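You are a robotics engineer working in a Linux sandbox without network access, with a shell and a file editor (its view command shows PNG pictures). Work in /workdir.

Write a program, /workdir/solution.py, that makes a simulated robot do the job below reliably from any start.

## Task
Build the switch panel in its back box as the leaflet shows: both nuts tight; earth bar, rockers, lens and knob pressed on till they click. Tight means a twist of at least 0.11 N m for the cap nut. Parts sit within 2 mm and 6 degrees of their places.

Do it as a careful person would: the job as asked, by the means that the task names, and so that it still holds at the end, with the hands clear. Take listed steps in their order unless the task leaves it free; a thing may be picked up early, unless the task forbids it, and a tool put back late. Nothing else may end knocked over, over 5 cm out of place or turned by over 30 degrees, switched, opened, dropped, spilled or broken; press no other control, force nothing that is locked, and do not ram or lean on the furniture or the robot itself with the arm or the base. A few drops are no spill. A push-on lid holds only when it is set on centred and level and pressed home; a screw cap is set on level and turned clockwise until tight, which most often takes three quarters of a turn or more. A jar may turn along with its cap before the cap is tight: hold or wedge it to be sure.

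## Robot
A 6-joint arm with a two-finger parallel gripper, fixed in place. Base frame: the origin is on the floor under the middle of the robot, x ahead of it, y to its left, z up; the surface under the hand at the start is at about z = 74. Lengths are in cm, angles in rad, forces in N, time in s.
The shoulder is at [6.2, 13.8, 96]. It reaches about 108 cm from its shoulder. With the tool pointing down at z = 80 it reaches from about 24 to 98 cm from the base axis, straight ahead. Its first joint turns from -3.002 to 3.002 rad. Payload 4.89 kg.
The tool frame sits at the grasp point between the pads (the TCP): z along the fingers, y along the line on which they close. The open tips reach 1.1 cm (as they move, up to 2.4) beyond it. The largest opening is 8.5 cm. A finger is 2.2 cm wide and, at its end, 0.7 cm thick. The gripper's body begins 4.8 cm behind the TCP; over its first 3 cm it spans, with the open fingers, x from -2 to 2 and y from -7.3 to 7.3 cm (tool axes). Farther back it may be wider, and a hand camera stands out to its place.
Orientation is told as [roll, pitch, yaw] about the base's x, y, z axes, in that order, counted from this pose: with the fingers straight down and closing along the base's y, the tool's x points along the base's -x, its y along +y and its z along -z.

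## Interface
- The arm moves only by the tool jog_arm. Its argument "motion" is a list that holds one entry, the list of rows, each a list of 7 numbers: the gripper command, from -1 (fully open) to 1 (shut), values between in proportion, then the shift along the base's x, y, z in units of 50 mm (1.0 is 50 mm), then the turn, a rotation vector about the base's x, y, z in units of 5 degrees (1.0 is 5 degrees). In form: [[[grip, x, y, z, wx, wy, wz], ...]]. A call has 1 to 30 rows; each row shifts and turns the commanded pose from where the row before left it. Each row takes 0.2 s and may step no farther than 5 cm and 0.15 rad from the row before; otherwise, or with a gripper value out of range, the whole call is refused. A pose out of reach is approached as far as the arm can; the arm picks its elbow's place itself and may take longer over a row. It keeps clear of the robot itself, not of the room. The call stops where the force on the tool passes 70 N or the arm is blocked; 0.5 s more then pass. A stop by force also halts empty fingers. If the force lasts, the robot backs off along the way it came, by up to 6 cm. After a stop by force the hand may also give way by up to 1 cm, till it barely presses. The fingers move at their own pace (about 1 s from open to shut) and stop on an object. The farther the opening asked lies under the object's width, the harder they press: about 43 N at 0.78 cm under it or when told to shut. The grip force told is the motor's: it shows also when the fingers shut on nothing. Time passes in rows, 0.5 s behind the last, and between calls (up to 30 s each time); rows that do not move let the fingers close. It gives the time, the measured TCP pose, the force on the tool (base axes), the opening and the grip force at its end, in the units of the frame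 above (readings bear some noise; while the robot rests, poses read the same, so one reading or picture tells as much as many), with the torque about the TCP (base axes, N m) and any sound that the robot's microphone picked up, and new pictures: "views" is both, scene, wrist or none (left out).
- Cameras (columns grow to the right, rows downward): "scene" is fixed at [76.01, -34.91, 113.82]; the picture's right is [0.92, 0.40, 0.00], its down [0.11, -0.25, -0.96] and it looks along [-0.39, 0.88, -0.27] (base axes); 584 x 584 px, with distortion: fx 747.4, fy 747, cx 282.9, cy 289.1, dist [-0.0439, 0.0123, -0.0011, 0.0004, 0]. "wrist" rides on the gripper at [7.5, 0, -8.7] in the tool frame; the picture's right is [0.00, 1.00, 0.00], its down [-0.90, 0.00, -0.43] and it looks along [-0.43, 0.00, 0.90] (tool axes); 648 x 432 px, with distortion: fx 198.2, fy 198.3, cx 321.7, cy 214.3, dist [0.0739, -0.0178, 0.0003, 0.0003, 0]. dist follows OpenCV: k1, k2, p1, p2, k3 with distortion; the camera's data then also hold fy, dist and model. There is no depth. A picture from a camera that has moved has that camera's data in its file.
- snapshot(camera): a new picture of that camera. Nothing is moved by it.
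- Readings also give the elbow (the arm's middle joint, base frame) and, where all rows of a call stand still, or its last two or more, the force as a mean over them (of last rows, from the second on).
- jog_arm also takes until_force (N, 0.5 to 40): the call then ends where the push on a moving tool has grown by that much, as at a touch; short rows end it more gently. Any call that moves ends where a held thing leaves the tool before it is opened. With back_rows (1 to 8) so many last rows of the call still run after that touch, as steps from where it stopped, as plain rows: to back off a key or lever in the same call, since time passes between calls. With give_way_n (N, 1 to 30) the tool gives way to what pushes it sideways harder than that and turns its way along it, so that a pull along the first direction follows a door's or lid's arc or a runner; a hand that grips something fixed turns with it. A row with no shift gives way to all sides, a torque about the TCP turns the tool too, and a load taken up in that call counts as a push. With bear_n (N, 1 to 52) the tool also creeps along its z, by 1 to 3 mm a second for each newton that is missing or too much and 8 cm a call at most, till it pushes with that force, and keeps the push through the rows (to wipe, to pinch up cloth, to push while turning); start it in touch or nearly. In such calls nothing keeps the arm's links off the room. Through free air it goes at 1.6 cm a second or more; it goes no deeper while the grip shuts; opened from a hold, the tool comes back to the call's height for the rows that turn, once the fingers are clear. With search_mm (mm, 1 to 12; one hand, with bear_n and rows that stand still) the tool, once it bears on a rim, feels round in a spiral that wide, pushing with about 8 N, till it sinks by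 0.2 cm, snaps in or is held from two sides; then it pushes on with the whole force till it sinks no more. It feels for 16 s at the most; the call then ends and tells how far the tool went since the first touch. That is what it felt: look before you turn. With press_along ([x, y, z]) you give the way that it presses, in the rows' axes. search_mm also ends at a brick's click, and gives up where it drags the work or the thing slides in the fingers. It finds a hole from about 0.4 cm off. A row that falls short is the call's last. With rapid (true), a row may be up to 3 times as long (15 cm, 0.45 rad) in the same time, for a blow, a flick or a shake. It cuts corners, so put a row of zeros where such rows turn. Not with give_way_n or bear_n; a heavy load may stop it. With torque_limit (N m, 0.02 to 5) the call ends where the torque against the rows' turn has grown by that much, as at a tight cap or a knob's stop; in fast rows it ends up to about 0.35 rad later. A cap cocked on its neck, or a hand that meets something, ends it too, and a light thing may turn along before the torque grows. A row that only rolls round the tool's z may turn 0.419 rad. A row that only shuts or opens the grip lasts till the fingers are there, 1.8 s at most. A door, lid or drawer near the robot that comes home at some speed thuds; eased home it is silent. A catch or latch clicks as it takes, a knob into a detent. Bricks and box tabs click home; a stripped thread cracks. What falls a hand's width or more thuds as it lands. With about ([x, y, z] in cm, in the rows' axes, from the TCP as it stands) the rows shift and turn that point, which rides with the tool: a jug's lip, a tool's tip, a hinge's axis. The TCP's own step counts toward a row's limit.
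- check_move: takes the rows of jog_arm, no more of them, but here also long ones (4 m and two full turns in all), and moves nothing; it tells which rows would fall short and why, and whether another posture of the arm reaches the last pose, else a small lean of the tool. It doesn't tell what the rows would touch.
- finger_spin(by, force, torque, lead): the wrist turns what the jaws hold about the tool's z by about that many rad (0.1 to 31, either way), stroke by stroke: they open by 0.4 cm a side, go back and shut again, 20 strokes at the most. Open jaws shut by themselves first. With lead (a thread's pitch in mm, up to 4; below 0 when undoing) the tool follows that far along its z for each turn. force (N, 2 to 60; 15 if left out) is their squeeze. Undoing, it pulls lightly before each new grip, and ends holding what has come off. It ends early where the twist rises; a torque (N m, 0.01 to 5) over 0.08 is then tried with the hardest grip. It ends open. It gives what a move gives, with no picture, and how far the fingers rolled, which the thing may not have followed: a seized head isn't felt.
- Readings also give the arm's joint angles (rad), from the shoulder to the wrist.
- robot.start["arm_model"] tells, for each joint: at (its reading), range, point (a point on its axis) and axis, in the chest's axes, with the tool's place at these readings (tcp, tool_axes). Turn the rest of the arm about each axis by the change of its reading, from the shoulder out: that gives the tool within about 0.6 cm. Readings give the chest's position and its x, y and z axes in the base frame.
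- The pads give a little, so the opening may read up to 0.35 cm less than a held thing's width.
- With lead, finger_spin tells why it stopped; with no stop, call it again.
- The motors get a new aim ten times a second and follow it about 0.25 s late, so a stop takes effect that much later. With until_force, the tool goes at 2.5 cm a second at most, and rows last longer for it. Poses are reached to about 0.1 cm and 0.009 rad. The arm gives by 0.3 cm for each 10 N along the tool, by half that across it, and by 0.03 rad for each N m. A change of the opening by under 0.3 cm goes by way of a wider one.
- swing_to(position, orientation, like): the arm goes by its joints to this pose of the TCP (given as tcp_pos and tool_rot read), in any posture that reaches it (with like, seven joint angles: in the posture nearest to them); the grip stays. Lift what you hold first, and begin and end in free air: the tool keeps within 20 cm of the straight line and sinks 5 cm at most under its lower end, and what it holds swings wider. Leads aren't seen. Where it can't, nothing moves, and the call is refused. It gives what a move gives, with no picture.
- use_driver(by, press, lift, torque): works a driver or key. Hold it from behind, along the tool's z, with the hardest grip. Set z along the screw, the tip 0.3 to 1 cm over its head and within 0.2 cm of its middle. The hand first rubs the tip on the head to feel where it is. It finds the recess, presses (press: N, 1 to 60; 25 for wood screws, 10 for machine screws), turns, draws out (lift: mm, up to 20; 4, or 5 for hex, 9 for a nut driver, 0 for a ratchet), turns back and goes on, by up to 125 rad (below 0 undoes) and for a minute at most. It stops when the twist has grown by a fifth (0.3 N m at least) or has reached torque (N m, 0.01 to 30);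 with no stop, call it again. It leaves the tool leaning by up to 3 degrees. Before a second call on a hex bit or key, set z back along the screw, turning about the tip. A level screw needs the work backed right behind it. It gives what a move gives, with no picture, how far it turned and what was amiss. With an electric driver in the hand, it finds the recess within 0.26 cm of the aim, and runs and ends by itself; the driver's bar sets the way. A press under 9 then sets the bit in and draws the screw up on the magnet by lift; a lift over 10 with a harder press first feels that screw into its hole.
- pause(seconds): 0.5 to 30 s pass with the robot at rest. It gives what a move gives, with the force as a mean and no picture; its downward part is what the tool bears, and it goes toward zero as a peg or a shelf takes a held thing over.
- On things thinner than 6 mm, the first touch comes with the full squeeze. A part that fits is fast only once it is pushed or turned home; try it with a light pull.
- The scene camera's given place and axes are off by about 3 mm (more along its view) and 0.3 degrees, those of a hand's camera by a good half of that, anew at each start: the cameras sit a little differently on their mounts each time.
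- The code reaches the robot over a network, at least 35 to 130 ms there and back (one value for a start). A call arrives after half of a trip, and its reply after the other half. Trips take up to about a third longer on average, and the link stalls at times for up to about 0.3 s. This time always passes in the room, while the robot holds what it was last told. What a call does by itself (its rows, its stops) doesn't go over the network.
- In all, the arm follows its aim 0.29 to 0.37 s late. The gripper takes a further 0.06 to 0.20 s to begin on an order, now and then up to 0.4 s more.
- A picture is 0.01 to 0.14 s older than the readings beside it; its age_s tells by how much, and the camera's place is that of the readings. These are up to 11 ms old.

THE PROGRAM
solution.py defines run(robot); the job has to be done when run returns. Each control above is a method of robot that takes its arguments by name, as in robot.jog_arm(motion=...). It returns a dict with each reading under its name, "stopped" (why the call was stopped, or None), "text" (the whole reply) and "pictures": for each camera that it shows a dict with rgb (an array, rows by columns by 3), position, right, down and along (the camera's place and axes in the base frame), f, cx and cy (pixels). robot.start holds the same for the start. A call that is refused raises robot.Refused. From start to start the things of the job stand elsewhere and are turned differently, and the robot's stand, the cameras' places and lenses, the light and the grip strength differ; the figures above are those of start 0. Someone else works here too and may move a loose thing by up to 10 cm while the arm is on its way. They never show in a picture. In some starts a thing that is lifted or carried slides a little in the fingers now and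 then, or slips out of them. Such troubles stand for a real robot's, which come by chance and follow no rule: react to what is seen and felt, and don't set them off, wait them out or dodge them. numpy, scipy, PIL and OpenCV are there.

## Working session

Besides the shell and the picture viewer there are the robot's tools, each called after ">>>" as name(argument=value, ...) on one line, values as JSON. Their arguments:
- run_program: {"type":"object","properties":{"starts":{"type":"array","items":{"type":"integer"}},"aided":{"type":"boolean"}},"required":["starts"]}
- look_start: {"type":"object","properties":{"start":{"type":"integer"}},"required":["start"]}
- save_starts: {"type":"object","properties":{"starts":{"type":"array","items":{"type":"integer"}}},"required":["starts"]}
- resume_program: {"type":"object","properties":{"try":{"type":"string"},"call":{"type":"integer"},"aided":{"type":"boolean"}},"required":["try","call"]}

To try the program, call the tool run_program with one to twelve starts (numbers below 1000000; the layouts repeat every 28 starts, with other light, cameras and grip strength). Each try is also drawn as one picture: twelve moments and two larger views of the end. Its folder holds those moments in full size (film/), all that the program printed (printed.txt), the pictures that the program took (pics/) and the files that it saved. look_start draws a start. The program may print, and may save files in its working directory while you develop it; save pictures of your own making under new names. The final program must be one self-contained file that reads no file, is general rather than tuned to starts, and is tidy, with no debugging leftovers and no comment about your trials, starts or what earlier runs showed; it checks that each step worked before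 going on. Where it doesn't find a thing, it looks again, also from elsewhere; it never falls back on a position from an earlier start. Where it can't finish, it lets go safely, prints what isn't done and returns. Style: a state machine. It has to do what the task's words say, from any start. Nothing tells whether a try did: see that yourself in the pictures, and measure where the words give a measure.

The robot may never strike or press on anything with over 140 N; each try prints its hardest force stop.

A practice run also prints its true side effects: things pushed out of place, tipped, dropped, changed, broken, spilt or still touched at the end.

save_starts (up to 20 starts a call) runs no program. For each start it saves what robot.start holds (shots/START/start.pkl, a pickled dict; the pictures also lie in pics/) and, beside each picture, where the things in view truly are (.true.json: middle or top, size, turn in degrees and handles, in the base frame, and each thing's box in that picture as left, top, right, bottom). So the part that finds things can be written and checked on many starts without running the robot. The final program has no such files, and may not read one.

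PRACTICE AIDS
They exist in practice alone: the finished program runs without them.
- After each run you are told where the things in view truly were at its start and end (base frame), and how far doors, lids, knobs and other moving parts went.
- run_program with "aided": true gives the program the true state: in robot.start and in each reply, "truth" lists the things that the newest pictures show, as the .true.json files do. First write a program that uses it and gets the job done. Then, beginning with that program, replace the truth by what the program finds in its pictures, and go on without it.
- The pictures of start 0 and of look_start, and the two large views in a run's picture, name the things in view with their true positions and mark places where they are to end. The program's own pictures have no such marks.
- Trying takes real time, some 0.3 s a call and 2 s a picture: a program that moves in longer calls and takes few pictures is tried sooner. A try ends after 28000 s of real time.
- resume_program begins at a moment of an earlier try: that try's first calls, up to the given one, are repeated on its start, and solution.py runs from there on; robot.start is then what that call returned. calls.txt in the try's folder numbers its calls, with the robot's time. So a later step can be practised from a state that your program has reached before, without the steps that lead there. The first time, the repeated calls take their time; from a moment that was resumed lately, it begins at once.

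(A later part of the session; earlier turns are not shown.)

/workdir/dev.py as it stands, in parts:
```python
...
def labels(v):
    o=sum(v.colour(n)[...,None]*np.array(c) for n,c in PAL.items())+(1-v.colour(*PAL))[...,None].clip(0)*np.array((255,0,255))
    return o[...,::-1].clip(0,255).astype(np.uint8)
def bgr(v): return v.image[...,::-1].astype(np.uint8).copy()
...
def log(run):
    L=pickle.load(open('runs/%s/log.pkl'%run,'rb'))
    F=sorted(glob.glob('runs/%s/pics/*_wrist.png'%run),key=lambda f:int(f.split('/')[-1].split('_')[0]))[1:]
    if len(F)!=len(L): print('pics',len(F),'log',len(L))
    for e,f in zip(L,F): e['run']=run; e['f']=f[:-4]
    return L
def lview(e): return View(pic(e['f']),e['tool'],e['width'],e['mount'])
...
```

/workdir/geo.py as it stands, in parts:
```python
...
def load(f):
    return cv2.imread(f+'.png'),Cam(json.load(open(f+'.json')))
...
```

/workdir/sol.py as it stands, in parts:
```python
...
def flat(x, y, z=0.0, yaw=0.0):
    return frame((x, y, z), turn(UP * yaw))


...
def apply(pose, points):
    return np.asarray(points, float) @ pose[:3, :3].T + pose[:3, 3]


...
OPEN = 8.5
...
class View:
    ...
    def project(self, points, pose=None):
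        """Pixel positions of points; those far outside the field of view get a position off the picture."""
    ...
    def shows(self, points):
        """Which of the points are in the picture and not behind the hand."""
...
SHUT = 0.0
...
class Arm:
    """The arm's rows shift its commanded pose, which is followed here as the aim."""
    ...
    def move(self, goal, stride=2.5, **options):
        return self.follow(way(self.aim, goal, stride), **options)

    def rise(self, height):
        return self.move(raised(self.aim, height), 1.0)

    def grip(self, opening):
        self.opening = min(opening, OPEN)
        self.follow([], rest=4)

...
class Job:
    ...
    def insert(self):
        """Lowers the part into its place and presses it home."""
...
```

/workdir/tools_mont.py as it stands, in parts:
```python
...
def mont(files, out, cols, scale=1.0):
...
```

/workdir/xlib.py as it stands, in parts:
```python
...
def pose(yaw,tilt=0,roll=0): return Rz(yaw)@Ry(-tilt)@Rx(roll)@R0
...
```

View /workdir/tmp/m55.png

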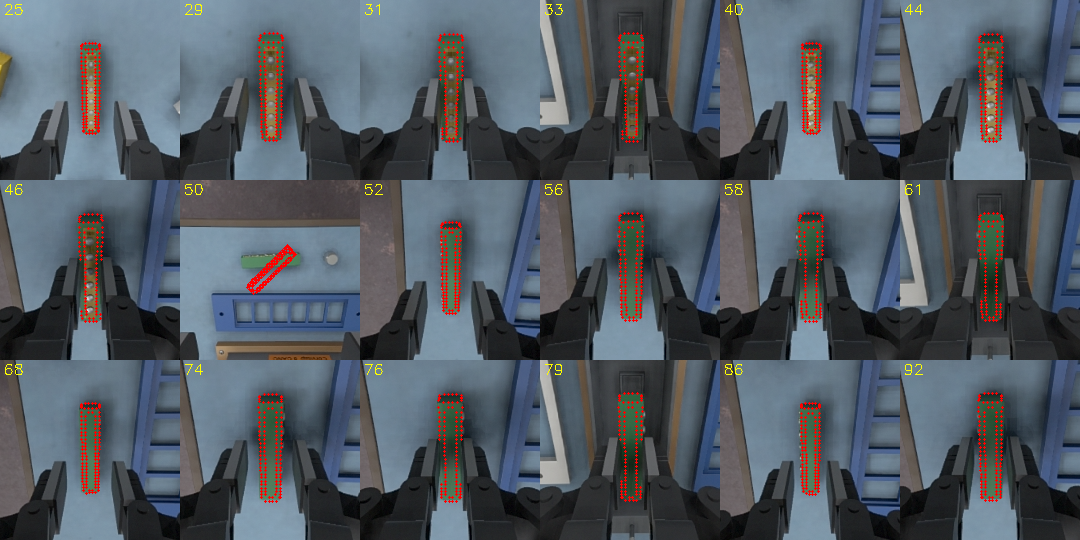

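View /workdir/tmp/m41.png

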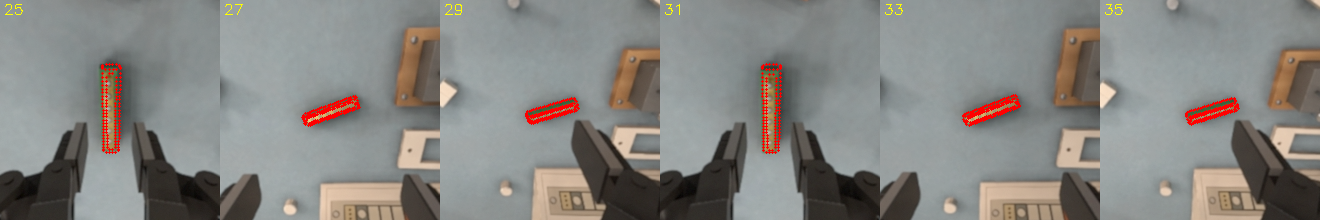

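```bash
cd /workdir && cat > tmp/t21.py <<'E'
import sys; sys.path.insert(0,'.')
from dev import *
L=log(sys.argv[1]); o=[]
for n in map(int,sys.argv[2:]):
    e=[e for e in L if e['n']==n][0]; v=lview(e); o+=[bgr(v),labels(v)]
mont(o,'tmp/m.png',2,1)
E
python3 - <<'E'
import sys; sys.path.insert(0,'/workdir')
from dev import *
print([(e['n'],e['state']) for e in log('012_start41')][:16])
E
python3 tmp/t21.py 012_start41 7 25 27; cat tools_mont.py
```

```text
[(3, 'locate'), (5, 'survey'), (7, 'survey'), (9, 'survey'), (11, 'survey'), (13, 'survey'), (15, 'survey'), (17, 'survey'), (19, 'survey'), (21, 'survey'), (23, 'survey'), (25, 'approach'), (27, 'search'), (29, 'search'), (31, 'approach'), (33, 'search')]
import sys, cv2, numpy as np
def mont(files, out, cols, scale=1.0):
    ims=[cv2.imread(f) if isinstance(f,str) else f for f in files]
    ims=[cv2.resize(i,None,fx=scale,fy=scale,interpolation=cv2.INTER_AREA if scale<1 else cv2.INTER_CUBIC) for i in ims]
    h=max(i.shape[0] for i in ims); w=max(i.shape[1] for i in ims)
    rows=(len(ims)+cols-1)//cols
    M=np.zeros((rows*h,cols*w,3),np.uint8)
    for k,i in enumerate(ims):
        M[k//cols*h:k//cols*h+i.shape[0],k%cols*w:k%cols*w+i.shape[1]]=i
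    cv2.imwrite(out,M)
if __name__=='__main__':
    mont(sys.argv[4:],sys.argv[1],int(sys.argv[2]),float(sys.argv[3]))
```

View /workdir/tmp/m.png

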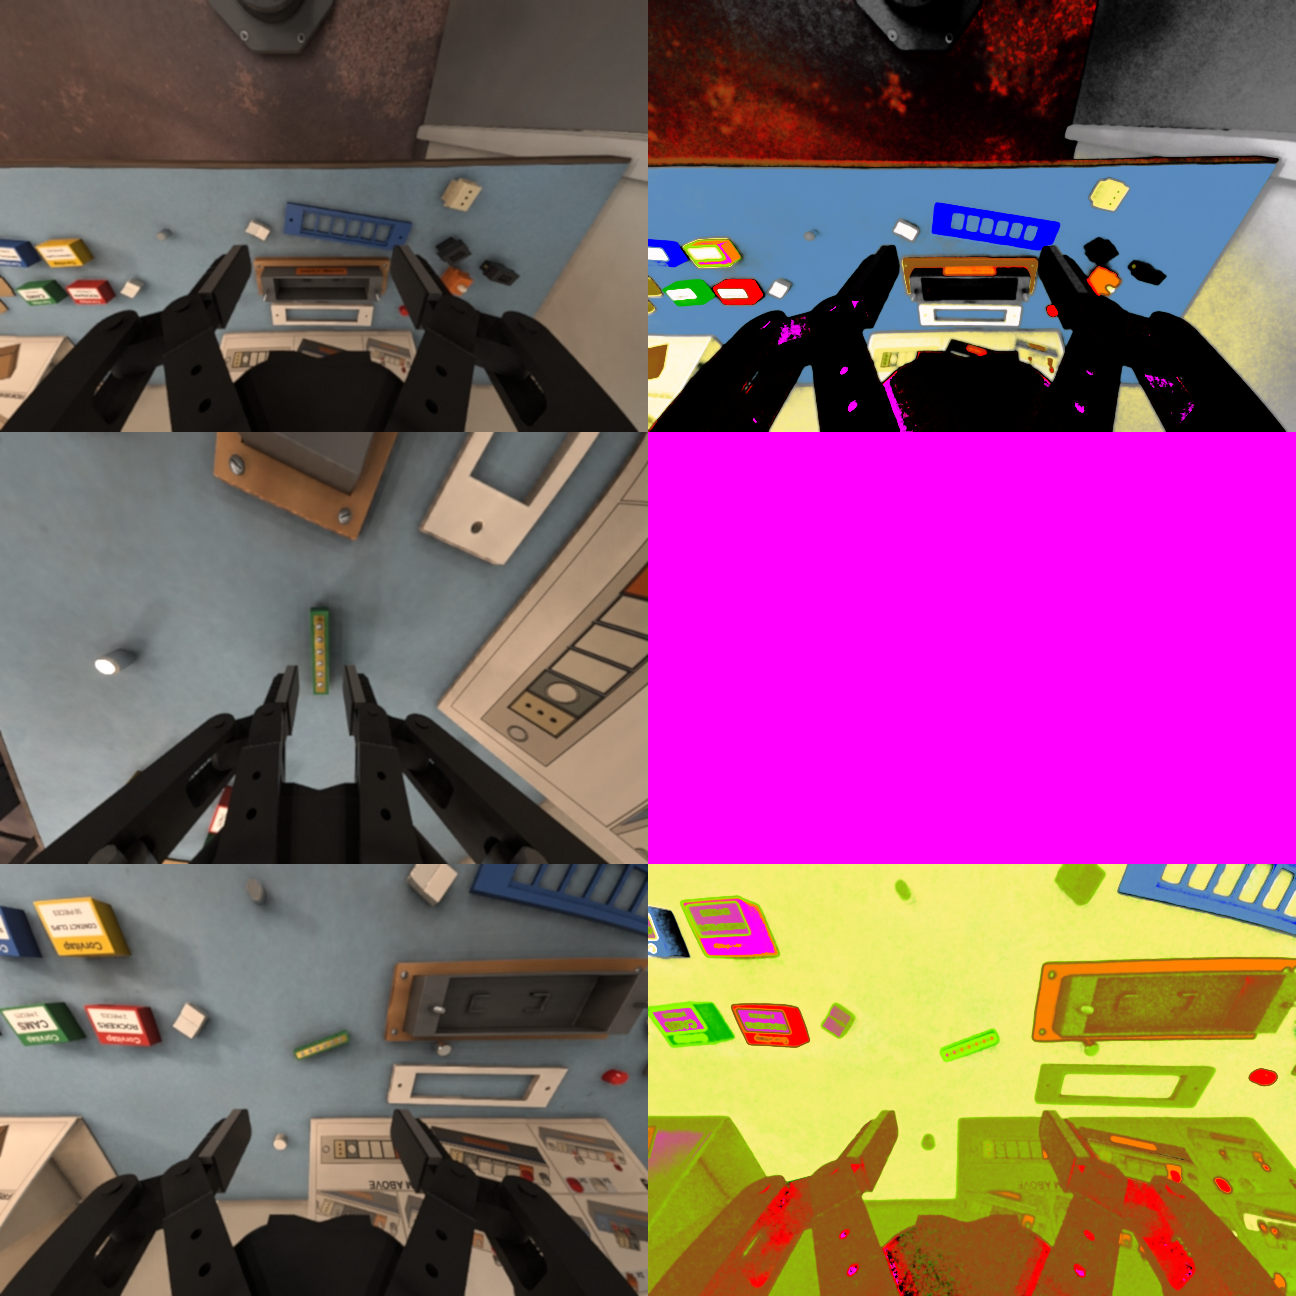

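```bash
cd /workdir && ls runs | tr '\n' ' '; nproc; cat > tmp/t22.py <<'E'
import sys; sys.path.insert(0,'.')
from dev import *
import os
from multiprocessing import Pool
def tints(im):
    r,g,b=np.log(cv2.GaussianBlur(im,(0,0),0.6)+4).transpose(2,0,1); return r-g,b-g,g
def one(run):
    out=[]
    try: L=log(run)
    except Exception as ex: return out
    for e in L[::2]:
        if 'box' not in e or e['state']=='locate': continue
        v=lview(e); w,c,g=tints(v.image)
        P=np.stack(np.meshgrid(np.arange(-40,40,.5),np.arange(-18,15,.5),[0.]),-1).reshape(-1,3)
        P=P[(abs(P[:,0])>15)|(abs(P[:,1])>7)]
        W=apply(e['box'],P); W=W[v.shows(W)]; px=v.project(W).round().astype(int)
        if len(px)<100: continue
        t=(np.median(w[px[:,1],px[:,0]]),np.median(c[px[:,1],px[:,0]]),np.median(g[px[:,1],px[:,0]]))
        small=np.dstack([w,c,g])[::3,::3].astype(np.float16)
        out.append((run,e['n'],e['f'],t,small))
    return out
runs=[r for r in sorted(os.listdir('runs')) if r[:3] in('009','010','011','012') and os.path.exists('runs/%s/log.pkl'%r)]
with Pool(4) as p: R=p.map(one,runs)
for r in R:
    if r:
        T=np.array([x[3] for x in r]); d=T[:,1]-T[:,0]
        print(r[0][0],len(r),'warm %.2f..%.2f cool %.2f..%.2f  d %.2f..%.2f  sum %.2f..%.2f g %.2f..%.2f'%(T[:,0].min(),T[:,0].max(),T[:,1].min(),T[:,1].max(),d.min(),d.max(),(T[:,0]+T[:,1]).min(),(T[:,0]+T[:,1]).max(),T[:,2].min(),T[:,2].max()))
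pickle.dump(sum(R,[]),open('tmp/tints.pkl','wb'))
E
python3 tmp/t22.py
```

```text
002_start1 004_start0 005_start0 006_start0 007_start0 008_start14 008_start15 008_start19 008_start2 008_start20 008_start22 008_start23 008_start25 008_start26 008_start3 008_start5 008_start8 009_start0 010_start0 011_start32 011_start34 011_start46 011_start51 012_start29 012_start35 012_start37 012_start38 012_start39 012_start40 012_start41 012_start44 012_start45 012_start49 012_start52 012_start55 2
009_start0 132 warm -0.25..-0.09 cool 0.00..0.10  d 0.09..0.35  sum -0.17..-0.09 g 4.53..5.28
011_start32 55 warm -0.23..-0.06 cool -0.04..0.12  d 0.02..0.34  sum -0.13..-0.10 g 4.56..5.10
011_start34 68 warm -0.21..-0.03 cool 0.06..0.15  d 0.10..0.36  sum -0.08..0.03 g 4.31..4.95
011_start46 76 warm -0.27..-0.08 cool 0.04..0.16  d 0.12..0.43  sum -0.13..-0.04 g 4.27..4.89
011_start51 52 warm -0.22..-0.05 cool 0.05..0.13  d 0.10..0.35  sum -0.10..-0.00 g 4.32..4.94
012_start29 51 warm -0.22..-0.03 cool 0.00..0.12  d 0.03..0.32  sum -0.12..-0.03 g 4.56..5.12
012_start35 41 warm -0.19..-0.18 cool 0.06..0.09  d 0.25..0.27  sum -0.13..-0.10 g 4.33..5.06
012_start37 47 warm -0.15..0.03 cool -0.03..0.07  d -0.06..0.21  sum -0.09..-0.00 g 4.59..5.10
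012_start38 48 warm -0.21..-0.04 cool 0.01..0.13  d 0.05..0.34  sum -0.09..-0.03 g 4.48..5.17
012_start39 48 warm -0.20..0.01 cool -0.03..0.12  d -0.04..0.31  sum -0.11..-0.02 g 4.27..4.93
012_start40 47 warm -0.18..-0.01 cool -0.02..0.08  d -0.01..0.25  sum -0.11..-0.03 g 4.28..4.95
012_start41 29 warm -0.07..-0.05 cool -0.00..0.01  d 0.05..0.07  sum -0.06..-0.05 g 4.54..4.96
012_start44 37 warm -0.24..-0.22 cool 0.11..0.14  d 0.34..0.37  sum -0.11..-0.10 g 4.52..4.93
012_start45 52 warm -0.17..0.03 cool -0.07..0.07  d -0.10..0.24  sum -0.12..-0.04 g 4.08..4.90
012_start49 48 warm -0.19..-0.02 cool 0.06..0.14  d 0.08..0.33  sum -0.06..0.03 g 4.71..5.16
012_start52 51 warm -0.20..-0.04 cool 0.01..0.10  d 0.05..0.30  sum -0.11..-0.03 g 4.36..4.96
012_start55 26 warm -0.22..-0.21 cool 0.14..0.15  d 0.36..0.38  sum -0.08..-0.07 g 4.38..4.90
```

```bash
cd /workdir && python3 - <<'E'
import pickle,numpy as np
R=pickle.load(open('tmp/tints.pkl','rb'))
for run in ('012_start45','012_start37'):
    print(run,' '.join('%d:%.2f'%(x[1],x[3][1]-x[3][0]) for x in R if x[0]==run))
E
python3 - <<'E'
import sys; sys.path.insert(0,'/workdir')
from dev import *
import glob
# bench tint and the finger pads' tint at all starts seen
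for d in sorted(glob.glob('runs/01[12]_*'))+sorted(glob.glob('runs/008_*')):
    out=[]
    for cam in ('wrist','scene'):
        F=sorted(glob.glob(d+'/pics/*_%s.png'%cam),key=lambda f:int(f.split('/')[-1].split('_')[0]))
        im=cv2.imread(F[min(1,len(F)-1)])[...,::-1].astype(np.float32)
        r,g,b=np.log(cv2.GaussianBlur(im,(0,0),0.6)+4).transpose(2,0,1); w,c=r-g,b-g
        m=g>3.9
        H,a,bb=np.histogram2d(w[m],c[m],80,[[-.4,.4],[-.4,.4]]); H=cv2.GaussianBlur(H,(0,0),1.5)
        pk=np.argwhere((H==cv2.dilate(H,np.ones((7,7))))&(H>.04*H.max()))
        out.append(' '.join('(%.2f %.2f|%d)'%(a[i]+.005,bb[j]+.005,H[i,j]) for i,j in sorted(pk.tolist(),key=lambda p:p[0]-p[1])[:3]))
    print(d[5:],' // '.join(out))
E
```

```text
012_start45 7:0.21 11:0.19 15:0.21 19:0.20 23:0.21 27:0.21 33:0.21 37:0.22 48:0.20 52:0.22 61:0.23 67:0.24 77:0.20 83:0.20 87:0.20 96:0.21 102:0.21 114:0.20 122:0.21 126:0.20 135:0.21 141:0.21 151:0.21 155:0.20 165:0.21 171:0.19 181:0.20 187:0.21 191:0.21 201:0.19 207:-0.10 218:0.21 222:0.21 232:0.19 240:0.19 260:0.22 266:0.21 272:0.21 276:0.20 294:0.19 301:0.18 314:0.21 320:0.21 324:0.21 334:0.21 339:0.21 350:0.21 357:0.20 361:0.21 370:0.21 375:0.20 385:0.21
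012_start37 7:0.18 11:0.18 15:0.18 19:0.18 23:0.19 29:0.18 34:0.20 44:0.20 51:0.21 59:0.18 65:0.20 69:0.19 79:0.19 85:0.19 95:0.19 101:0.20 109:0.20 115:0.20 125:0.18 131:0.18 135:0.18 145:0.19 151:0.19 161:0.18 167:0.19 171:0.19 181:0.16 187:-0.06 197:0.19 204:0.20 208:0.20 227:0.18 234:0.18 252:0.18 258:0.18 262:0.19 274:0.18 282:0.18 295:0.19 301:0.19 305:0.19 314:0.17 320:0.17 329:0.18 336:0.18 340:0.19 350:0.19
011_start32 (-0.22 0.09|3099) (-0.02 -0.06|2545) (0.18 -0.08|625) // (-0.21 0.10|2306) (0.01 -0.07|9285)
011_start34 (-0.19 0.12|3532) (0.02 -0.04|2779) (0.14 0.01|782) // (-0.22 0.14|3340) (0.01 -0.04|7012)
011_start46 (-0.27 0.15|2977) (-0.04 -0.04|2921) (0.15 -0.07|435) // (-0.16 0.07|2667) (0.07 -0.11|5869) (0.17 -0.20|496)
011_start51 (-0.23 0.12|1609) (-0.16 0.08|1972) (-0.01 -0.04|2665) // (-0.16 0.12|1715) (0.02 -0.02|6255) (0.12 -0.09|764)
012_start29 (-0.20 0.09|3130) (-0.01 -0.06|2546) (0.11 -0.03|790) // (-0.20 0.08|2635) (-0.01 -0.04|5716) (0.02 -0.08|6194)
012_start35 (-0.19 0.08|3785) (0.02 -0.09|2542) (0.14 -0.04|753) // (-0.19 0.09|3452) (0.02 -0.08|5995) (0.15 -0.02|327)
012_start37 (-0.12 0.05|3686) (0.05 -0.10|2828) (0.18 -0.07|816) // (-0.18 0.11|2819) (0.02 -0.06|9762)
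012_start38 (-0.21 0.11|3773) (0.01 -0.04|2670) (0.14 -0.02|841) // (-0.20 0.10|2737) (0.02 -0.07|7691)
012_start39 (-0.19 0.08|3346) (0.04 -0.09|2864) (0.18 -0.09|639) // (-0.20 0.14|2825) (0.03 -0.07|6610)
012_start40 (-0.18 0.08|3785) (0.03 -0.09|2471) (0.17 -0.07|550) // (-0.19 0.08|3342) (0.02 -0.10|7292)
012_start41 (-0.06 0.01|2900) (0.09 -0.10|755) (0.16 -0.19|1128) // (-0.09 0.02|3073) (0.07 -0.10|4744) (0.14 -0.17|1030)
012_start44 (-0.23 0.12|2729) (-0.16 0.07|490) (-0.02 -0.04|2504) // (-0.22 0.10|2089) (0.01 -0.08|7909) (0.09 -0.17|417)
012_start45 (-0.16 0.04|2860) (0.05 -0.12|2811) (0.18 -0.10|418) // (-0.18 0.03|2075) (0.04 -0.14|6671)
012_start49 (-0.18 0.12|3379) (0.02 -0.04|2861) (0.16 0.01|571) // (-0.19 0.12|1839) (0.02 -0.04|9091)
012_start52 (-0.20 0.09|3774) (0.02 -0.08|2759) (0.20 -0.10|693) // (-0.19 0.08|3558) (0.03 -0.10|5824) (0.11 -0.14|644)
012_start55 (-0.22 0.15|3517) (-0.01 -0.03|2463) (0.10 0.02|784) // (-0.19 0.08|2517) (0.03 -0.09|6550)
008_start14 (-0.21 0.11|3567) (0.02 -0.07|3280) (0.19 -0.08|608) // (-0.24 0.16|2640) (-0.01 -0.04|7287)
008_start15 (-0.18 0.08|3356) (0.02 -0.09|3106) (0.15 -0.07|646) // (-0.19 0.08|2754) (0.02 -0.09|7755)
008_start19 (-0.14 0.07|3874) (0.07 -0.10|2407) (0.19 -0.08|801) // (-0.16 0.07|2232) (0.05 -0.11|6854)
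008_start2 (-0.22 0.15|3152) (-0.03 -0.02|3124) (0.15 -0.02|558) // (-0.11 0.10|1181) (0.08 -0.07|8258) (0.18 -0.15|970)
008_start20 (-0.19 0.08|2948) (0.02 -0.10|3700) (0.15 -0.07|481) // (-0.12 0.02|2676) (0.09 -0.16|8111)
008_start22 (-0.11 0.08|2360) (0.08 -0.09|3232) (0.29 -0.14|615) // (-0.16 0.09|1608) (0.04 -0.07|7037) (0.17 -0.20|373)
008_start23 (-0.18 0.12|3247) (0.02 -0.04|2844) (0.15 0.02|669) // (-0.20 0.11|3775) (0.02 -0.06|6179) (0.21 -0.06|290)
008_start25 (-0.24 0.12|3591) (-0.03 -0.04|2847) (0.10 0.01|788) // (-0.22 0.12|2332) (0.01 -0.04|7804)
008_start26 (-0.21 0.11|3748) (0.01 -0.06|2692) (0.12 -0.01|721) // (-0.21 0.08|3593) (0.02 -0.10|6052)
008_start3 (-0.20 0.11|3312) (0.01 -0.04|2990) (0.12 -0.01|739) // (-0.17 0.07|2734) (0.05 -0.11|6757)
008_start5 (-0.16 0.08|4165) (0.04 -0.09|2611) (0.18 -0.07|749) // (-0.18 0.07|1873) (0.04 -0.11|8976)
008_start8 (-0.20 0.10|3693) (0.02 -0.07|2558) (0.15 -0.04|667) // (-0.23 0.10|2011) (-0.01 -0.08|8003) (0.18 -0.30|535)
```

```bash
cd /workdir && sed -n '64,72p' runs/012_start44/calls.txt | cut -c1-300; sed -n '44,49p' runs/012_start55/calls.txt | cut -c1-300; python3 - <<'E'
import pickle
st=pickle.load(open('shots/0/start.pkl','rb')); print(st.keys()); print(st['text'][:1500])
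import json
print(json.load(open('shots/0/pics/000_wrist.true.json'))[:3] if isinstance(json.load(open('shots/0/pics/000_wrist.true.json')),list) else json.load(open('shots/0/pics/000_wrist.true.json')))
E
```

```text
64 171.9 s jog_arm
65 173.1 s jog_arm
66 173.2 s snapshot
67 175.8 s jog_arm
68 175.9 s snapshot
69 179.8 s jog_arm
70 182.2 s jog_arm
71 186.6 s jog_arm
72 186.7 s snapshot
44 135.2 s snapshot
45 137.8 s jog_arm
46 137.9 s snapshot
47 140.0 s jog_arm
48 142.1 s jog_arm
49 147.7 s jog_arm
dict_keys(['stopped', 'text', 't', 'tcp_pos', 'tool_rot', 'ft_force', 'wrist_torque', 'width', 'grasp_force', 'joint angles', 'elbow', 'chest position', 'chest axes', 'pictures', 'arm_model'])
t: 0.0
tcp_pos: [58.4, 12.75, 102.44]
tool_rot: [0.0, 0.0, 0.0]
ft_force: [-0.2, 0.2, 0.3]
wrist_torque: [-0.02, 0.02, 0.02]
width: 8.53
grasp_force: 0.0
joint angles: [-0.012, 0.113, 0.0, 1.758, 1.869, 1.571, -0.012]
elbow: [10.92, 0.45, 138.14]
chest position: [0.0, 0.01, 96.01]
chest axes: [[1.0, 0.0002, 0.0], [-0.0002, 1.0, 0.0], [0.0, 0.0, 1.0]]
{'time_s': 0.0, 'things': [{'name': 'module grid', 'centre': [31.2, 56.4, 74.4], 'size': [21.4, 5.8, 0.8], 'yaw': -48.0, 'tilt': 0, 'foot_top_z': [74.0, 74.8], 'box': [586, -15, 654, 33]}, {'name': 'lamp module', 'centre': [21.1, 73.5, 76.1], 'size': [2.5, 4.4, 4.2], 'yaw': 133.0, 'tilt': 0, 'foot_top_z': [74.0, 78.2]}, {'name': 'switch module', 'centre': [14.1, 67.8, 75.7], 'size': [2.5, 4.4, 3.4], 'yaw': -123.0, 'tilt': 0, 'foot_top_z': [74.0, 77.4]}, {'name': 'switch module', 'centre': [16.5, 79.2, 75.7], 'size': [2.5, 4.4, 3.4], 'yaw': -48.0, 'tilt': 0, 'foot_top_z': [74.0, 77.4]}, {'name': 'switch module', 'centre': [26.0, 51.3, 75.7], 'size': [2.5, 4.4, 3.4], 'yaw': 67.0, 'tilt': 0, 'foot_top_z': [74.0, 77.4]}, {'name': 'dimmer module',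 'centre': [30.4, 96.9, 76.2], 'size': [2.5, 4.4, 4.4], 'yaw': -171.0, 'tilt': 0, 'foot_top_z': [74.0, 78.4]}, {'name': 'outlet module', 'centre': [25.4, 80.5, 75.7], 'size': [2.5, 4.4, 3.4], 'yaw': -34.0, 'tilt': 0, 'foot_top_z': [74.0, 77.4]}, {'name': 'cover plate', 'centre': [45.8, 72.8, 74.4], 'size': [21.4, 5.8, 0.8], 'yaw': -42.0, 'tilt': 0, 'foot_top_z': [74.0, 74.8], 'box': [642, 106, 663, 147]}, {'name': 'earth bar', 'centre': [66.7, 46.8, 74.7], 'size': [7.2, 1.3, 1.4], 'yaw': -99.0, 'tilt': 0, 'foot_top_z': [74.0, 75.4], 'box': [478, 201, 523, 215]}, {'name': 'cap nut', 'centre': [59.3, 41.1, 74.8], 'size': [1.5, 1.5, 1.6], 'yaw': 54.0, 'tilt': 0, 'foot_top_z': [74.0, 75.6], 'box': [475, 165, 490, 175]}, {'name': 'cap nut', 'centre': [49.1, 51.7, 74.8], 'size': [1.5, 1.5, 1.6], 'yaw': 91.0, 'tilt': 0, 'foot_top_z': [74.0, 75.6], 'box': [571, 94, 593, 106]}, {'name': 'rocker', 'centre': [41.7, 38.5, 74.7], 'size': [2.2, 3.4, 1.5], 'yaw': 76.0, 'tilt': 0, 'foot_top_z': [74.0, 75.4], 'box': [493, 19, 531, 59]}, {'name': 'rocker', 'centre': [55.9, 46.6, 74.7], 'size': [2.2, 3.4, 1.5], 'yaw': -49.0, 'tilt': 0, 'foot_top_z': [74.0, 75.4], 'box': [512, 136, 540, 162]}, {'name': 'rocker', 'centre': [43.8, 45.2, 74.7], 'size': [2.2, 3.4, 1.5], 'yaw': -1.0, 'tilt': 0, 'foot_top_z': [74.0, 75.4], 'box': [536, 46, 576, 68]}, {'name': 'lamp lens', 'centre': [54.6, 56.1, 74.6], 'size': [1.8, 1.8, 1.3], 'yaw': 163.0, 'tilt': 0, 'foot_top_z': [74.0, 75.3], 'box': [579, 133, 600, 146]}, {'name': 'dimmer knob', 'centre': [64.2, 53.3, 74.7], 'size': [2.0, 2.0, 1.5], 'yaw': 70.0, 'tilt': 0, 'foot_top_z': [74.0, 75.5], 'box': [533, 189, 554, 202]}]}
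```

>>> save_starts(starts=[100,101,102,103,104,105,106,107,108,109,110,111,112,113,114,115,116,117,118,119])

```text
shots/100: start.pkl, pics/000_scene.true.json, pics/000_wrist.true.json
shots/101: start.pkl, pics/000_scene.true.json, pics/000_wrist.true.json
shots/102: start.pkl, pics/000_scene.true.json, pics/000_wrist.true.json
shots/103: start.pkl, pics/000_scene.true.json, pics/000_wrist.true.json
shots/104: start.pkl, pics/000_scene.true.json, pics/000_wrist.true.json
shots/105: start.pkl, pics/000_scene.true.json, pics/000_wrist.true.json
shots/106: start.pkl, pics/000_scene.true.json, pics/000_wrist.true.json
shots/107: start.pkl, pics/000_scene.true.json, pics/000_wrist.true.json
shots/108: start.pkl, pics/000_scene.true.json, pics/000_wrist.true.json
shots/109: start.pkl, pics/000_scene.true.json, pics/000_wrist.true.json
shots/110: start.pkl, pics/000_scene.true.json, pics/000_wrist.true.json
shots/111: start.pkl, pics/000_scene.true.json, pics/000_wrist.true.json
shots/112: start.pkl, pics/000_scene.true.json, pics/000_wrist.true.json
shots/113: start.pkl, pics/000_scene.true.json, pics/000_wrist.true.json
shots/114: start.pkl, pics/000_scene.true.json, pics/000_wrist.true.json
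shots/115: start.pkl, pics/000_scene.true.json, pics/000_wrist.true.json
shots/116: start.pkl, pics/000_scene.true.json, pics/000_wrist.true.json
shots/117: start.pkl, pics/000_scene.true.json, pics/000_wrist.true.json
shots/118: start.pkl, pics/000_scene.true.json, pics/000_wrist.true.json
shots/119: start.pkl, pics/000_scene.true.json, pics/000_wrist.true.json
```

>>> save_starts(starts=[120,121,122,123,124,125,126,127,128,129,130,131,132,133,134,135,136,137,138,139])

```text
shots/120: start.pkl, pics/000_scene.true.json, pics/000_wrist.true.json
shots/121: start.pkl, pics/000_scene.true.json, pics/000_wrist.true.json
shots/122: start.pkl, pics/000_scene.true.json, pics/000_wrist.true.json
shots/123: start.pkl, pics/000_scene.true.json, pics/000_wrist.true.json
shots/124: start.pkl, pics/000_scene.true.json, pics/000_wrist.true.json
shots/125: start.pkl, pics/000_scene.true.json, pics/000_wrist.true.json
shots/126: start.pkl, pics/000_scene.true.json, pics/000_wrist.true.json
shots/127: start.pkl, pics/000_scene.true.json, pics/000_wrist.true.json
shots/128: start.pkl, pics/000_scene.true.json, pics/000_wrist.true.json
shots/129: start.pkl, pics/000_scene.true.json, pics/000_wrist.true.json
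shots/130: start.pkl, pics/000_scene.true.json, pics/000_wrist.true.json
shots/131: start.pkl, pics/000_scene.true.json, pics/000_wrist.true.json
shots/132: start.pkl, pics/000_scene.true.json, pics/000_wrist.true.json
shots/133: start.pkl, pics/000_scene.true.json, pics/000_wrist.true.json
shots/134: start.pkl, pics/000_scene.true.json, pics/000_wrist.true.json
shots/135: start.pkl, pics/000_scene.true.json, pics/000_wrist.true.json
shots/136: start.pkl, pics/000_scene.true.json, pics/000_wrist.true.json
shots/137: start.pkl, pics/000_scene.true.json, pics/000_wrist.true.json
shots/138: start.pkl, pics/000_scene.true.json, pics/000_wrist.true.json
shots/139: start.pkl, pics/000_scene.true.json, pics/000_wrist.true.json
```

>>> save_starts(starts=[140,141,142,143,144,145,146,147,148,149,150,151,152,153,154,155,156,157,158,159])

```text
shots/140: start.pkl, pics/000_scene.true.json, pics/000_wrist.true.json
shots/141: start.pkl, pics/000_scene.true.json, pics/000_wrist.true.json
shots/142: start.pkl, pics/000_scene.true.json, pics/000_wrist.true.json
shots/143: start.pkl, pics/000_scene.true.json, pics/000_wrist.true.json
shots/144: start.pkl, pics/000_scene.true.json, pics/000_wrist.true.json
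shots/145: start.pkl, pics/000_scene.true.json, pics/000_wrist.true.json
shots/146: start.pkl, pics/000_scene.true.json, pics/000_wrist.true.json
shots/147: start.pkl, pics/000_scene.true.json, pics/000_wrist.true.json
shots/148: start.pkl, pics/000_scene.true.json, pics/000_wrist.true.json
shots/149: start.pkl, pics/000_scene.true.json, pics/000_wrist.true.json
shots/150: start.pkl, pics/000_scene.true.json, pics/000_wrist.true.json
shots/151: start.pkl, pics/000_scene.true.json, pics/000_wrist.true.json
shots/152: start.pkl, pics/000_scene.true.json, pics/000_wrist.true.json
shots/153: start.pkl, pics/000_scene.true.json, pics/000_wrist.true.json
shots/154: start.pkl, pics/000_scene.true.json, pics/000_wrist.true.json
shots/155: start.pkl, pics/000_scene.true.json, pics/000_wrist.true.json
shots/156: start.pkl, pics/000_scene.true.json, pics/000_wrist.true.json
shots/157: start.pkl, pics/000_scene.true.json, pics/000_wrist.true.json
shots/158: start.pkl, pics/000_scene.true.json, pics/000_wrist.true.json
shots/159: start.pkl, pics/000_scene.true.json, pics/000_wrist.true.json
```

```bash
cd /workdir && cat > tmp/t23.py <<'E'
import sys; sys.path.insert(0,'/workdir')
from dev import *
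import os
S=sorted(int(s) for s in os.listdir('shots'))
rows=[]; ims=[]
for s in S:
    st=pickle.load(open('shots/%d/start.pkl'%s,'rb'))
    for cam in ('wrist','scene'):
        im=np.asarray(st['pictures'][cam]['rgb'],np.float32)
        r,g,b=np.log(cv2.GaussianBlur(im,(0,0),0.6)+4).transpose(2,0,1); w,c=r-g,b-g
        m=g>3.9
        H,a,bb=np.histogram2d(w[m],c[m],100,[[-.5,.5],[-.5,.5]]); H=cv2.GaussianBlur(H,(0,0),2.5)
        pk=np.argwhere((H==cv2.dilate(H,np.ones((9,9))))&(H>.1*H.max()))
        pk=sorted(pk.tolist(),key=lambda p:p[0]-p[1])
        t=np.array([(a[i]+.005,bb[j]+.005) for i,j in pk]); bm=m&(np.hypot(w-t[0,0],c-t[0,1])<.05)
        rows.append((s,cam,t,np.median(g[bm]),cv2.Laplacian(im[...,1],cv2.CV_32F).std(),[H[i,j]/H.max() for i,j in pk]))
for cam in ('wrist','scene'):
    R=[r for r in rows if r[1]==cam]
    B=np.array([r[2][0] for r in R]); N=np.array([r[2][1]-r[2][0] if len(r[2])>1 else (np.nan,np.nan) for r in R])
    print(cam,'bench',np.percentile(B,[0,5,50,95,100],axis=0).T.round(2).tolist(),'to neutral',np.nanpercentile(N,[0,5,50,95,100],axis=0).T.round(2).tolist(),'g',np.percentile([r[3] for r in R],[0,5,50,95,100]).round(2),'rel',np.percentile([r[5][0] for r in R],[0,5,50]).round(2))
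    for r,n in zip(R,N):
        if not .2<np.hypot(*n)<.32 or r[2][0,1]-r[2][0,0]<.16: print('  ',r[0],r[2].round(2).tolist(),np.round(r[5],2),'%.2f'%r[3])
E
python3 tmp/t23.py
```

```text
wrist bench [[-0.26, -0.24, -0.19, -0.12, -0.09], [0.0, 0.05, 0.09, 0.15, 0.18]] to neutral [[0.14, 0.19, 0.21, 0.23, 0.23], [-0.18, -0.17, -0.16, -0.12, -0.07]] g [4.62 4.79 4.96 5.19 5.24] rel [0.12 0.3  1.  ]
   115 [[-0.1, 0.08], [0.04, 0.02], [0.09, -0.08], [0.22, -0.04]] [1.   0.28 0.25 0.68] 4.99
   116 [[-0.1, 0.06], [0.05, -0.03], [0.12, -0.12], [0.21, -0.08]] [1.   0.23 0.46 0.74] 4.76
   138 [[-0.12, 0.02], [0.08, -0.14], [0.21, -0.12], [0.28, -0.4]] [1.   0.62 0.56 0.19] 4.62
   157 [[-0.12, 0.03], [0.07, -0.12], [0.22, -0.14]] [0.43 1.   0.71] 5.09
scene bench [[-0.26, -0.24, -0.18, -0.12, -0.08], [0.02, 0.04, 0.09, 0.17, 0.2]] to neutral [[0.14, 0.17, 0.21, 0.23, 0.24], [-0.19, -0.19, -0.16, -0.14, -0.12]] g [4.63 4.75 4.91 5.11 5.2 ] rel [0.13 0.21 0.33]
   20 [[-0.12, 0.02], [0.09, -0.15]] [0.33 1.  ] 4.97
   104 [[-0.09, 0.06], [0.06, -0.06]] [0.32 1.  ] 4.86
   115 [[-0.12, 0.08], [0.03, -0.03]] [0.41 1.  ] 5.07
   116 [[-0.09, 0.06], [0.07, -0.08]] [0.48 1.  ] 4.79
   158 [[-0.08, 0.04], [0.15, -0.14]] [0.23 1.  ] 4.87
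```

```bash
cd /workdir && cat tmp/t15.py; python3 tmp/t15.py 011_start46 $(cd runs; ls -d 012_*) 2>&1 | cut -c1-170 | head -60; grep -v "^ *$" runs/012_start29/printed.txt | sed -n '22,60p' | cut -c1-130
```

```text
import sys; sys.path.insert(0,'.')
from dev import *
for run in sys.argv[1:]:
    L=log(run); n=0
    for e in L:
        if e['state'] in('carry','gripped') and e['truth']:
            k=KINDS[e['part'][0]]; p=e['tool']@e['held']; c=apply(p,(0,0,k.height/2)); t=true_of(e,k,c)
            if not t: continue
            d=inverse(e['tool'])[:3,:3]@(np.array(t['centre'])-c)
            if e['state']=='gripped': d0=d; continue
            n+=1
            if np.linalg.norm(d-d0)>.13 or t['tilt']>1: print(run,e['n'],k.name,'slide(tool)',(d-d0).round(2),'tilt',t['tilt'])
    print(run,n,'carries')
011_start46 133 outlet slide(tool) [-0.05 -0.04  0.25] tilt 0
011_start46 141 outlet slide(tool) [-0.03 -0.01  0.22] tilt 0
011_start46 427 rocker slide(tool) [ 0.03 -0.04  0.32] tilt 1
011_start46 441 rocker slide(tool) [-0.02  0.03  0.33] tilt 3
011_start46 476 rocker slide(tool) [-0.01  0.08 -0.04] tilt 35
011_start46 30 carries
012_start29 107 switch slide(tool) [ 0.   -0.02  0.22] tilt 0
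012_start29 165 dimmer slide(tool) [ 0.01 -0.02  0.28] tilt 1
012_start29 18 carries
012_start35 4 carries
012_start37 16 carries
012_start38 16 carries
012_start39 16 carries
012_start40 16 carries
012_start41 0 carries
012_start44 2 carries
012_start45 304 rocker slide(tool) [-0.01  0.06  0.2 ] tilt 1
012_start45 17 carries
012_start49 16 carries
012_start52 16 carries
012_start55 33 earth bar slide(tool) [-0.04 -0.05  0.13] tilt 0
012_start55 61 earth bar slide(tool) [-0.02 -0.04 -0.1 ] tilt 90
012_start55 79 earth bar slide(tool) [ 0.09 -0.03  0.09] tilt 90
012_start55 97 earth bar slide(tool) [ 0.01  0.08 -0.04] tilt 90
012_start55 4 carries
   seat [-0.06 -0.04] 0.50
[78] t194 switch @[-29.4 -13.7] fit 5.4
   held 0.03 0.49 left 3.08 off [ 0.05 -0.09] F[0.3, -0.2, 0.0]
   over left 3.06 off [0.03 0.01] F[0.3, 0.0, -0.4]
   touch left -0.00 off [-0.08  0.07] F[0.8, -0.8, 0.0]
   pressed left -0.01 off [-0.1   0.06] F[0.3, 0.2, 4.3]
   seat [-0.12 -0.05] 0.66
[97] t233 switch @[-24.2  11.7] fit 5.4
   held -0.13 0.67 left 3.12 off [0.3  0.12] F[-0.3, 0.3, 0.5]
   over left 3.11 off [-0.03 -0.02] F[-0.7, 0.8, -0.5]
   touch left 0.28 off [-0.08  0.02] F[1.1, -0.1, 0.9]
   pressed left 0.24 off [-0.15  0.  ] F[-1.0, -1.9, 6.2]
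   [112] stopped in row 8: it sank and bears again, or is held from two sides F[-0.5, 1.1, 0.8] w3.83 []
   searched left 0.27 off [ 0.12 -0.05] F[-0.5, 1.1, 0.8]
  [113] insert -> PARK
[117] t286 switch @[ 1.3 -8.4] fit 5.4
   held 0.04 0.81 left 3.16 off [-0.05 -0.08] F[0.1, 0.5, -1.5]
   over left 3.16 off [-0.05 -0.08] F[0.1, 0.5, -1.5]
   touch left -0.01 off [ 0.06 -0.06] F[0.4, 0.2, -0.8]
   pressed left -0.00 off [0.07 0.05] F[-0.9, -0.6, 4.3]
   seat [ 0.02 -0.02] 0.81
[134] t320 outlet @[-16.2  -6.9] fit 5.4
   held -0.04 0.76 left 3.23 off [-0.02  0.07] F[-0.5, 0.4, -0.7]
   over left 3.11 off [-0.04 -0.02] F[-0.1, 0.8, -1.2]
   touch left 0.01 off [ 0.01 -0.15] F[0.0, -0.3, 0.1]
   pressed left -0.00 off [ 0.01 -0.11] F[-1.1, -1.0, 4.5]
   seat [ 0.04 -0.12] 0.93
[154] t359 dimmer @[-22.   -1.8] fit 5.4
   held -0.10 0.39 left 2.88 off [0.17 0.05] F[-0.4, -1.1, -0.5]
   over left 3.13 off [-0.05  0.01] F[0.2, 0.2, -1.4]
   touch left 0.34 off [-0.03 -0.07] F[-0.3, 0.3, 1.2]
   pressed left 0.34 off [-0.07 -0.03] F[-1.2, -1.4, 7.1]
   [170] stopped in row 8: it sank and bears again, or is held from two sides F[-0.6, 0.5, -0.1] w3.78 []
   searched left 0.35 off [ 0.1  -0.03] F[-0.6, 0.5, -0.1]
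  [171] insert -> PARK
[175] t414 dimmer @[ 4.  -8.5] fit 5.4
   held 0.03 0.84 left 3.20 off [-0.09 -0.12] F[-1.1, 0.1, 0.1]
   over left 3.09 off [ 0.02 -0.05] F[-0.1, -0.4, 0.1]
   touch left 0.02 off [-0.    0.01] F[-0.2, 0.5, 0.9]
```

```bash
cd /workdir && cat > tmp/exp1.py <<'E'

def run(robot):
    arm = Arm(robot); w = arm.width
    def tell(word):
        r = robot.snapshot(camera='wrist')
        near = min(r['truth'], key=lambda t: np.linalg.norm(np.array(t['centre'][:2]) - p0[:2]))
        print(word, arm.reply['stopped'], 'w', arm.width, 'F', arm.reply['grasp_force'], 'tcp', arm.pose[:3, 3].round(1), near['name'], near['centre'], near['yaw'], near['tilt'])
    p0 = arm.pose[:3, 3].copy(); arm.opening = SHUT
    arm.grip(w - 0.25); tell('gentle')
    if arm.rise(5.5):
        tell('up')
        arm.move(flat(4, 0) @ arm.aim, 0.3); tell('aside')
    tell('end')
    arm.grip(OPEN); arm.rise(5); tell('high')
E
cat sol.py tmp/exp1.py > solution.py
```

```text
(no output)
```

>>> resume_program(try="012_start35", call=71, aided=true)

```text
start 35: the program ran to its end; ended at 200 s after 7 calls; force stops 0; side effects: none; picture: runs/016_start35/film.png
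truly, at the start (base frame, cm): module grid middle [45.0, 56.9, 74.4], turned -42.0 degrees; lamp module middle [45.6, 83.1, 76.1], turned -75.0 degrees; switch module middle [34.2, 75.0, 75.7], turned 157.0 degrees; switch module middle [39.1, 89.8, 75.7], turned -52.0 degrees; switch module middle [25.0, 73.8, 75.7], turned -59.0 degrees; dimmer module middle [29.0, 79.1, 76.2], turned -16.0 degrees; outlet module middle [32.3, 67.5, 75.7], turned -53.0 degrees; cover plate middle [60.3, 71.5, 74.4], turned -46.0 degrees; earth bar middle [77.1, 41.6, 74.7], turned -150.0 degrees; cap nut middle [72.2, 43.6, 74.8], turned 177.0 degrees; cap nut middle [55.1, 42.7, 74.8], turned -61.0 degrees; rocker middle [71.9, 52.5, 74.7], turned 171.0 degrees; rocker middle [70.0, 36.6, 74.7], turned -121.0 degrees; rocker middle [65.6, 49.5, 74.7], turned 76.0 degrees; lamp lens middle [33.8, 56.3, 74.6], turned -81.0 degrees; dimmer knob middle [46.6, 46.3, 74.7], turned 127.0 degrees
truly, at the end (base frame, cm): module grid middle [53.3, 64.8, 78.4], turned -44.0 degrees; lamp module middle [45.6, 83.1, 76.1], turned -75.0 degrees; switch module middle [34.2, 75.0, 75.7], turned 157.0 degrees; switch module middle [39.1, 89.8, 75.7], turned -52.0 degrees; switch module middle [18.2, 72.3, 75.7], turned -81.0 degrees; dimmer module middle [29.0, 79.1, 76.2], turned -16.0 degrees; outlet module middle [32.3, 67.5, 75.7], turned -53.0 degrees; cover plate middle [60.3, 71.5, 74.4], turned -46.0 degrees; earth bar middle [53.4, 64.8, 75.5], turned 135.0 degrees; cap nut middle [72.2, 43.6, 74.8], turned 177.0 degrees; cap nut middle [55.1, 42.7, 74.8], turned -61.0 degrees; rocker middle [71.9, 52.5, 74.7], turned 171.0 degrees; rocker middle [70.0, 36.6, 74.7], turned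 -121.0 degrees; rocker middle [65.6, 49.5, 74.7], turned 76.0 degrees; lamp lens middle [33.8, 56.3, 74.6], turned -81.0 degrees; dimmer knob middle [46.6, 46.3, 74.7], turned 127.0 degrees
gentle None w 3.8 F 9.0 tcp [25.  74.1 78.5] switch module [25.1, 73.9, 75.7] -59.0 0
end stopped in row 9: the held thing left the tool; the commanded pose is now the measured one w 3.85 F 0.5 tcp [25.  74.1 84. ] dimmer module [29.0, 79.1, 76.2] -16.0 0
high None w 8.54 F 0.0 tcp [25.  74.2 89.1] dimmer module [29.0, 79.1, 76.2] -16.0 0
```

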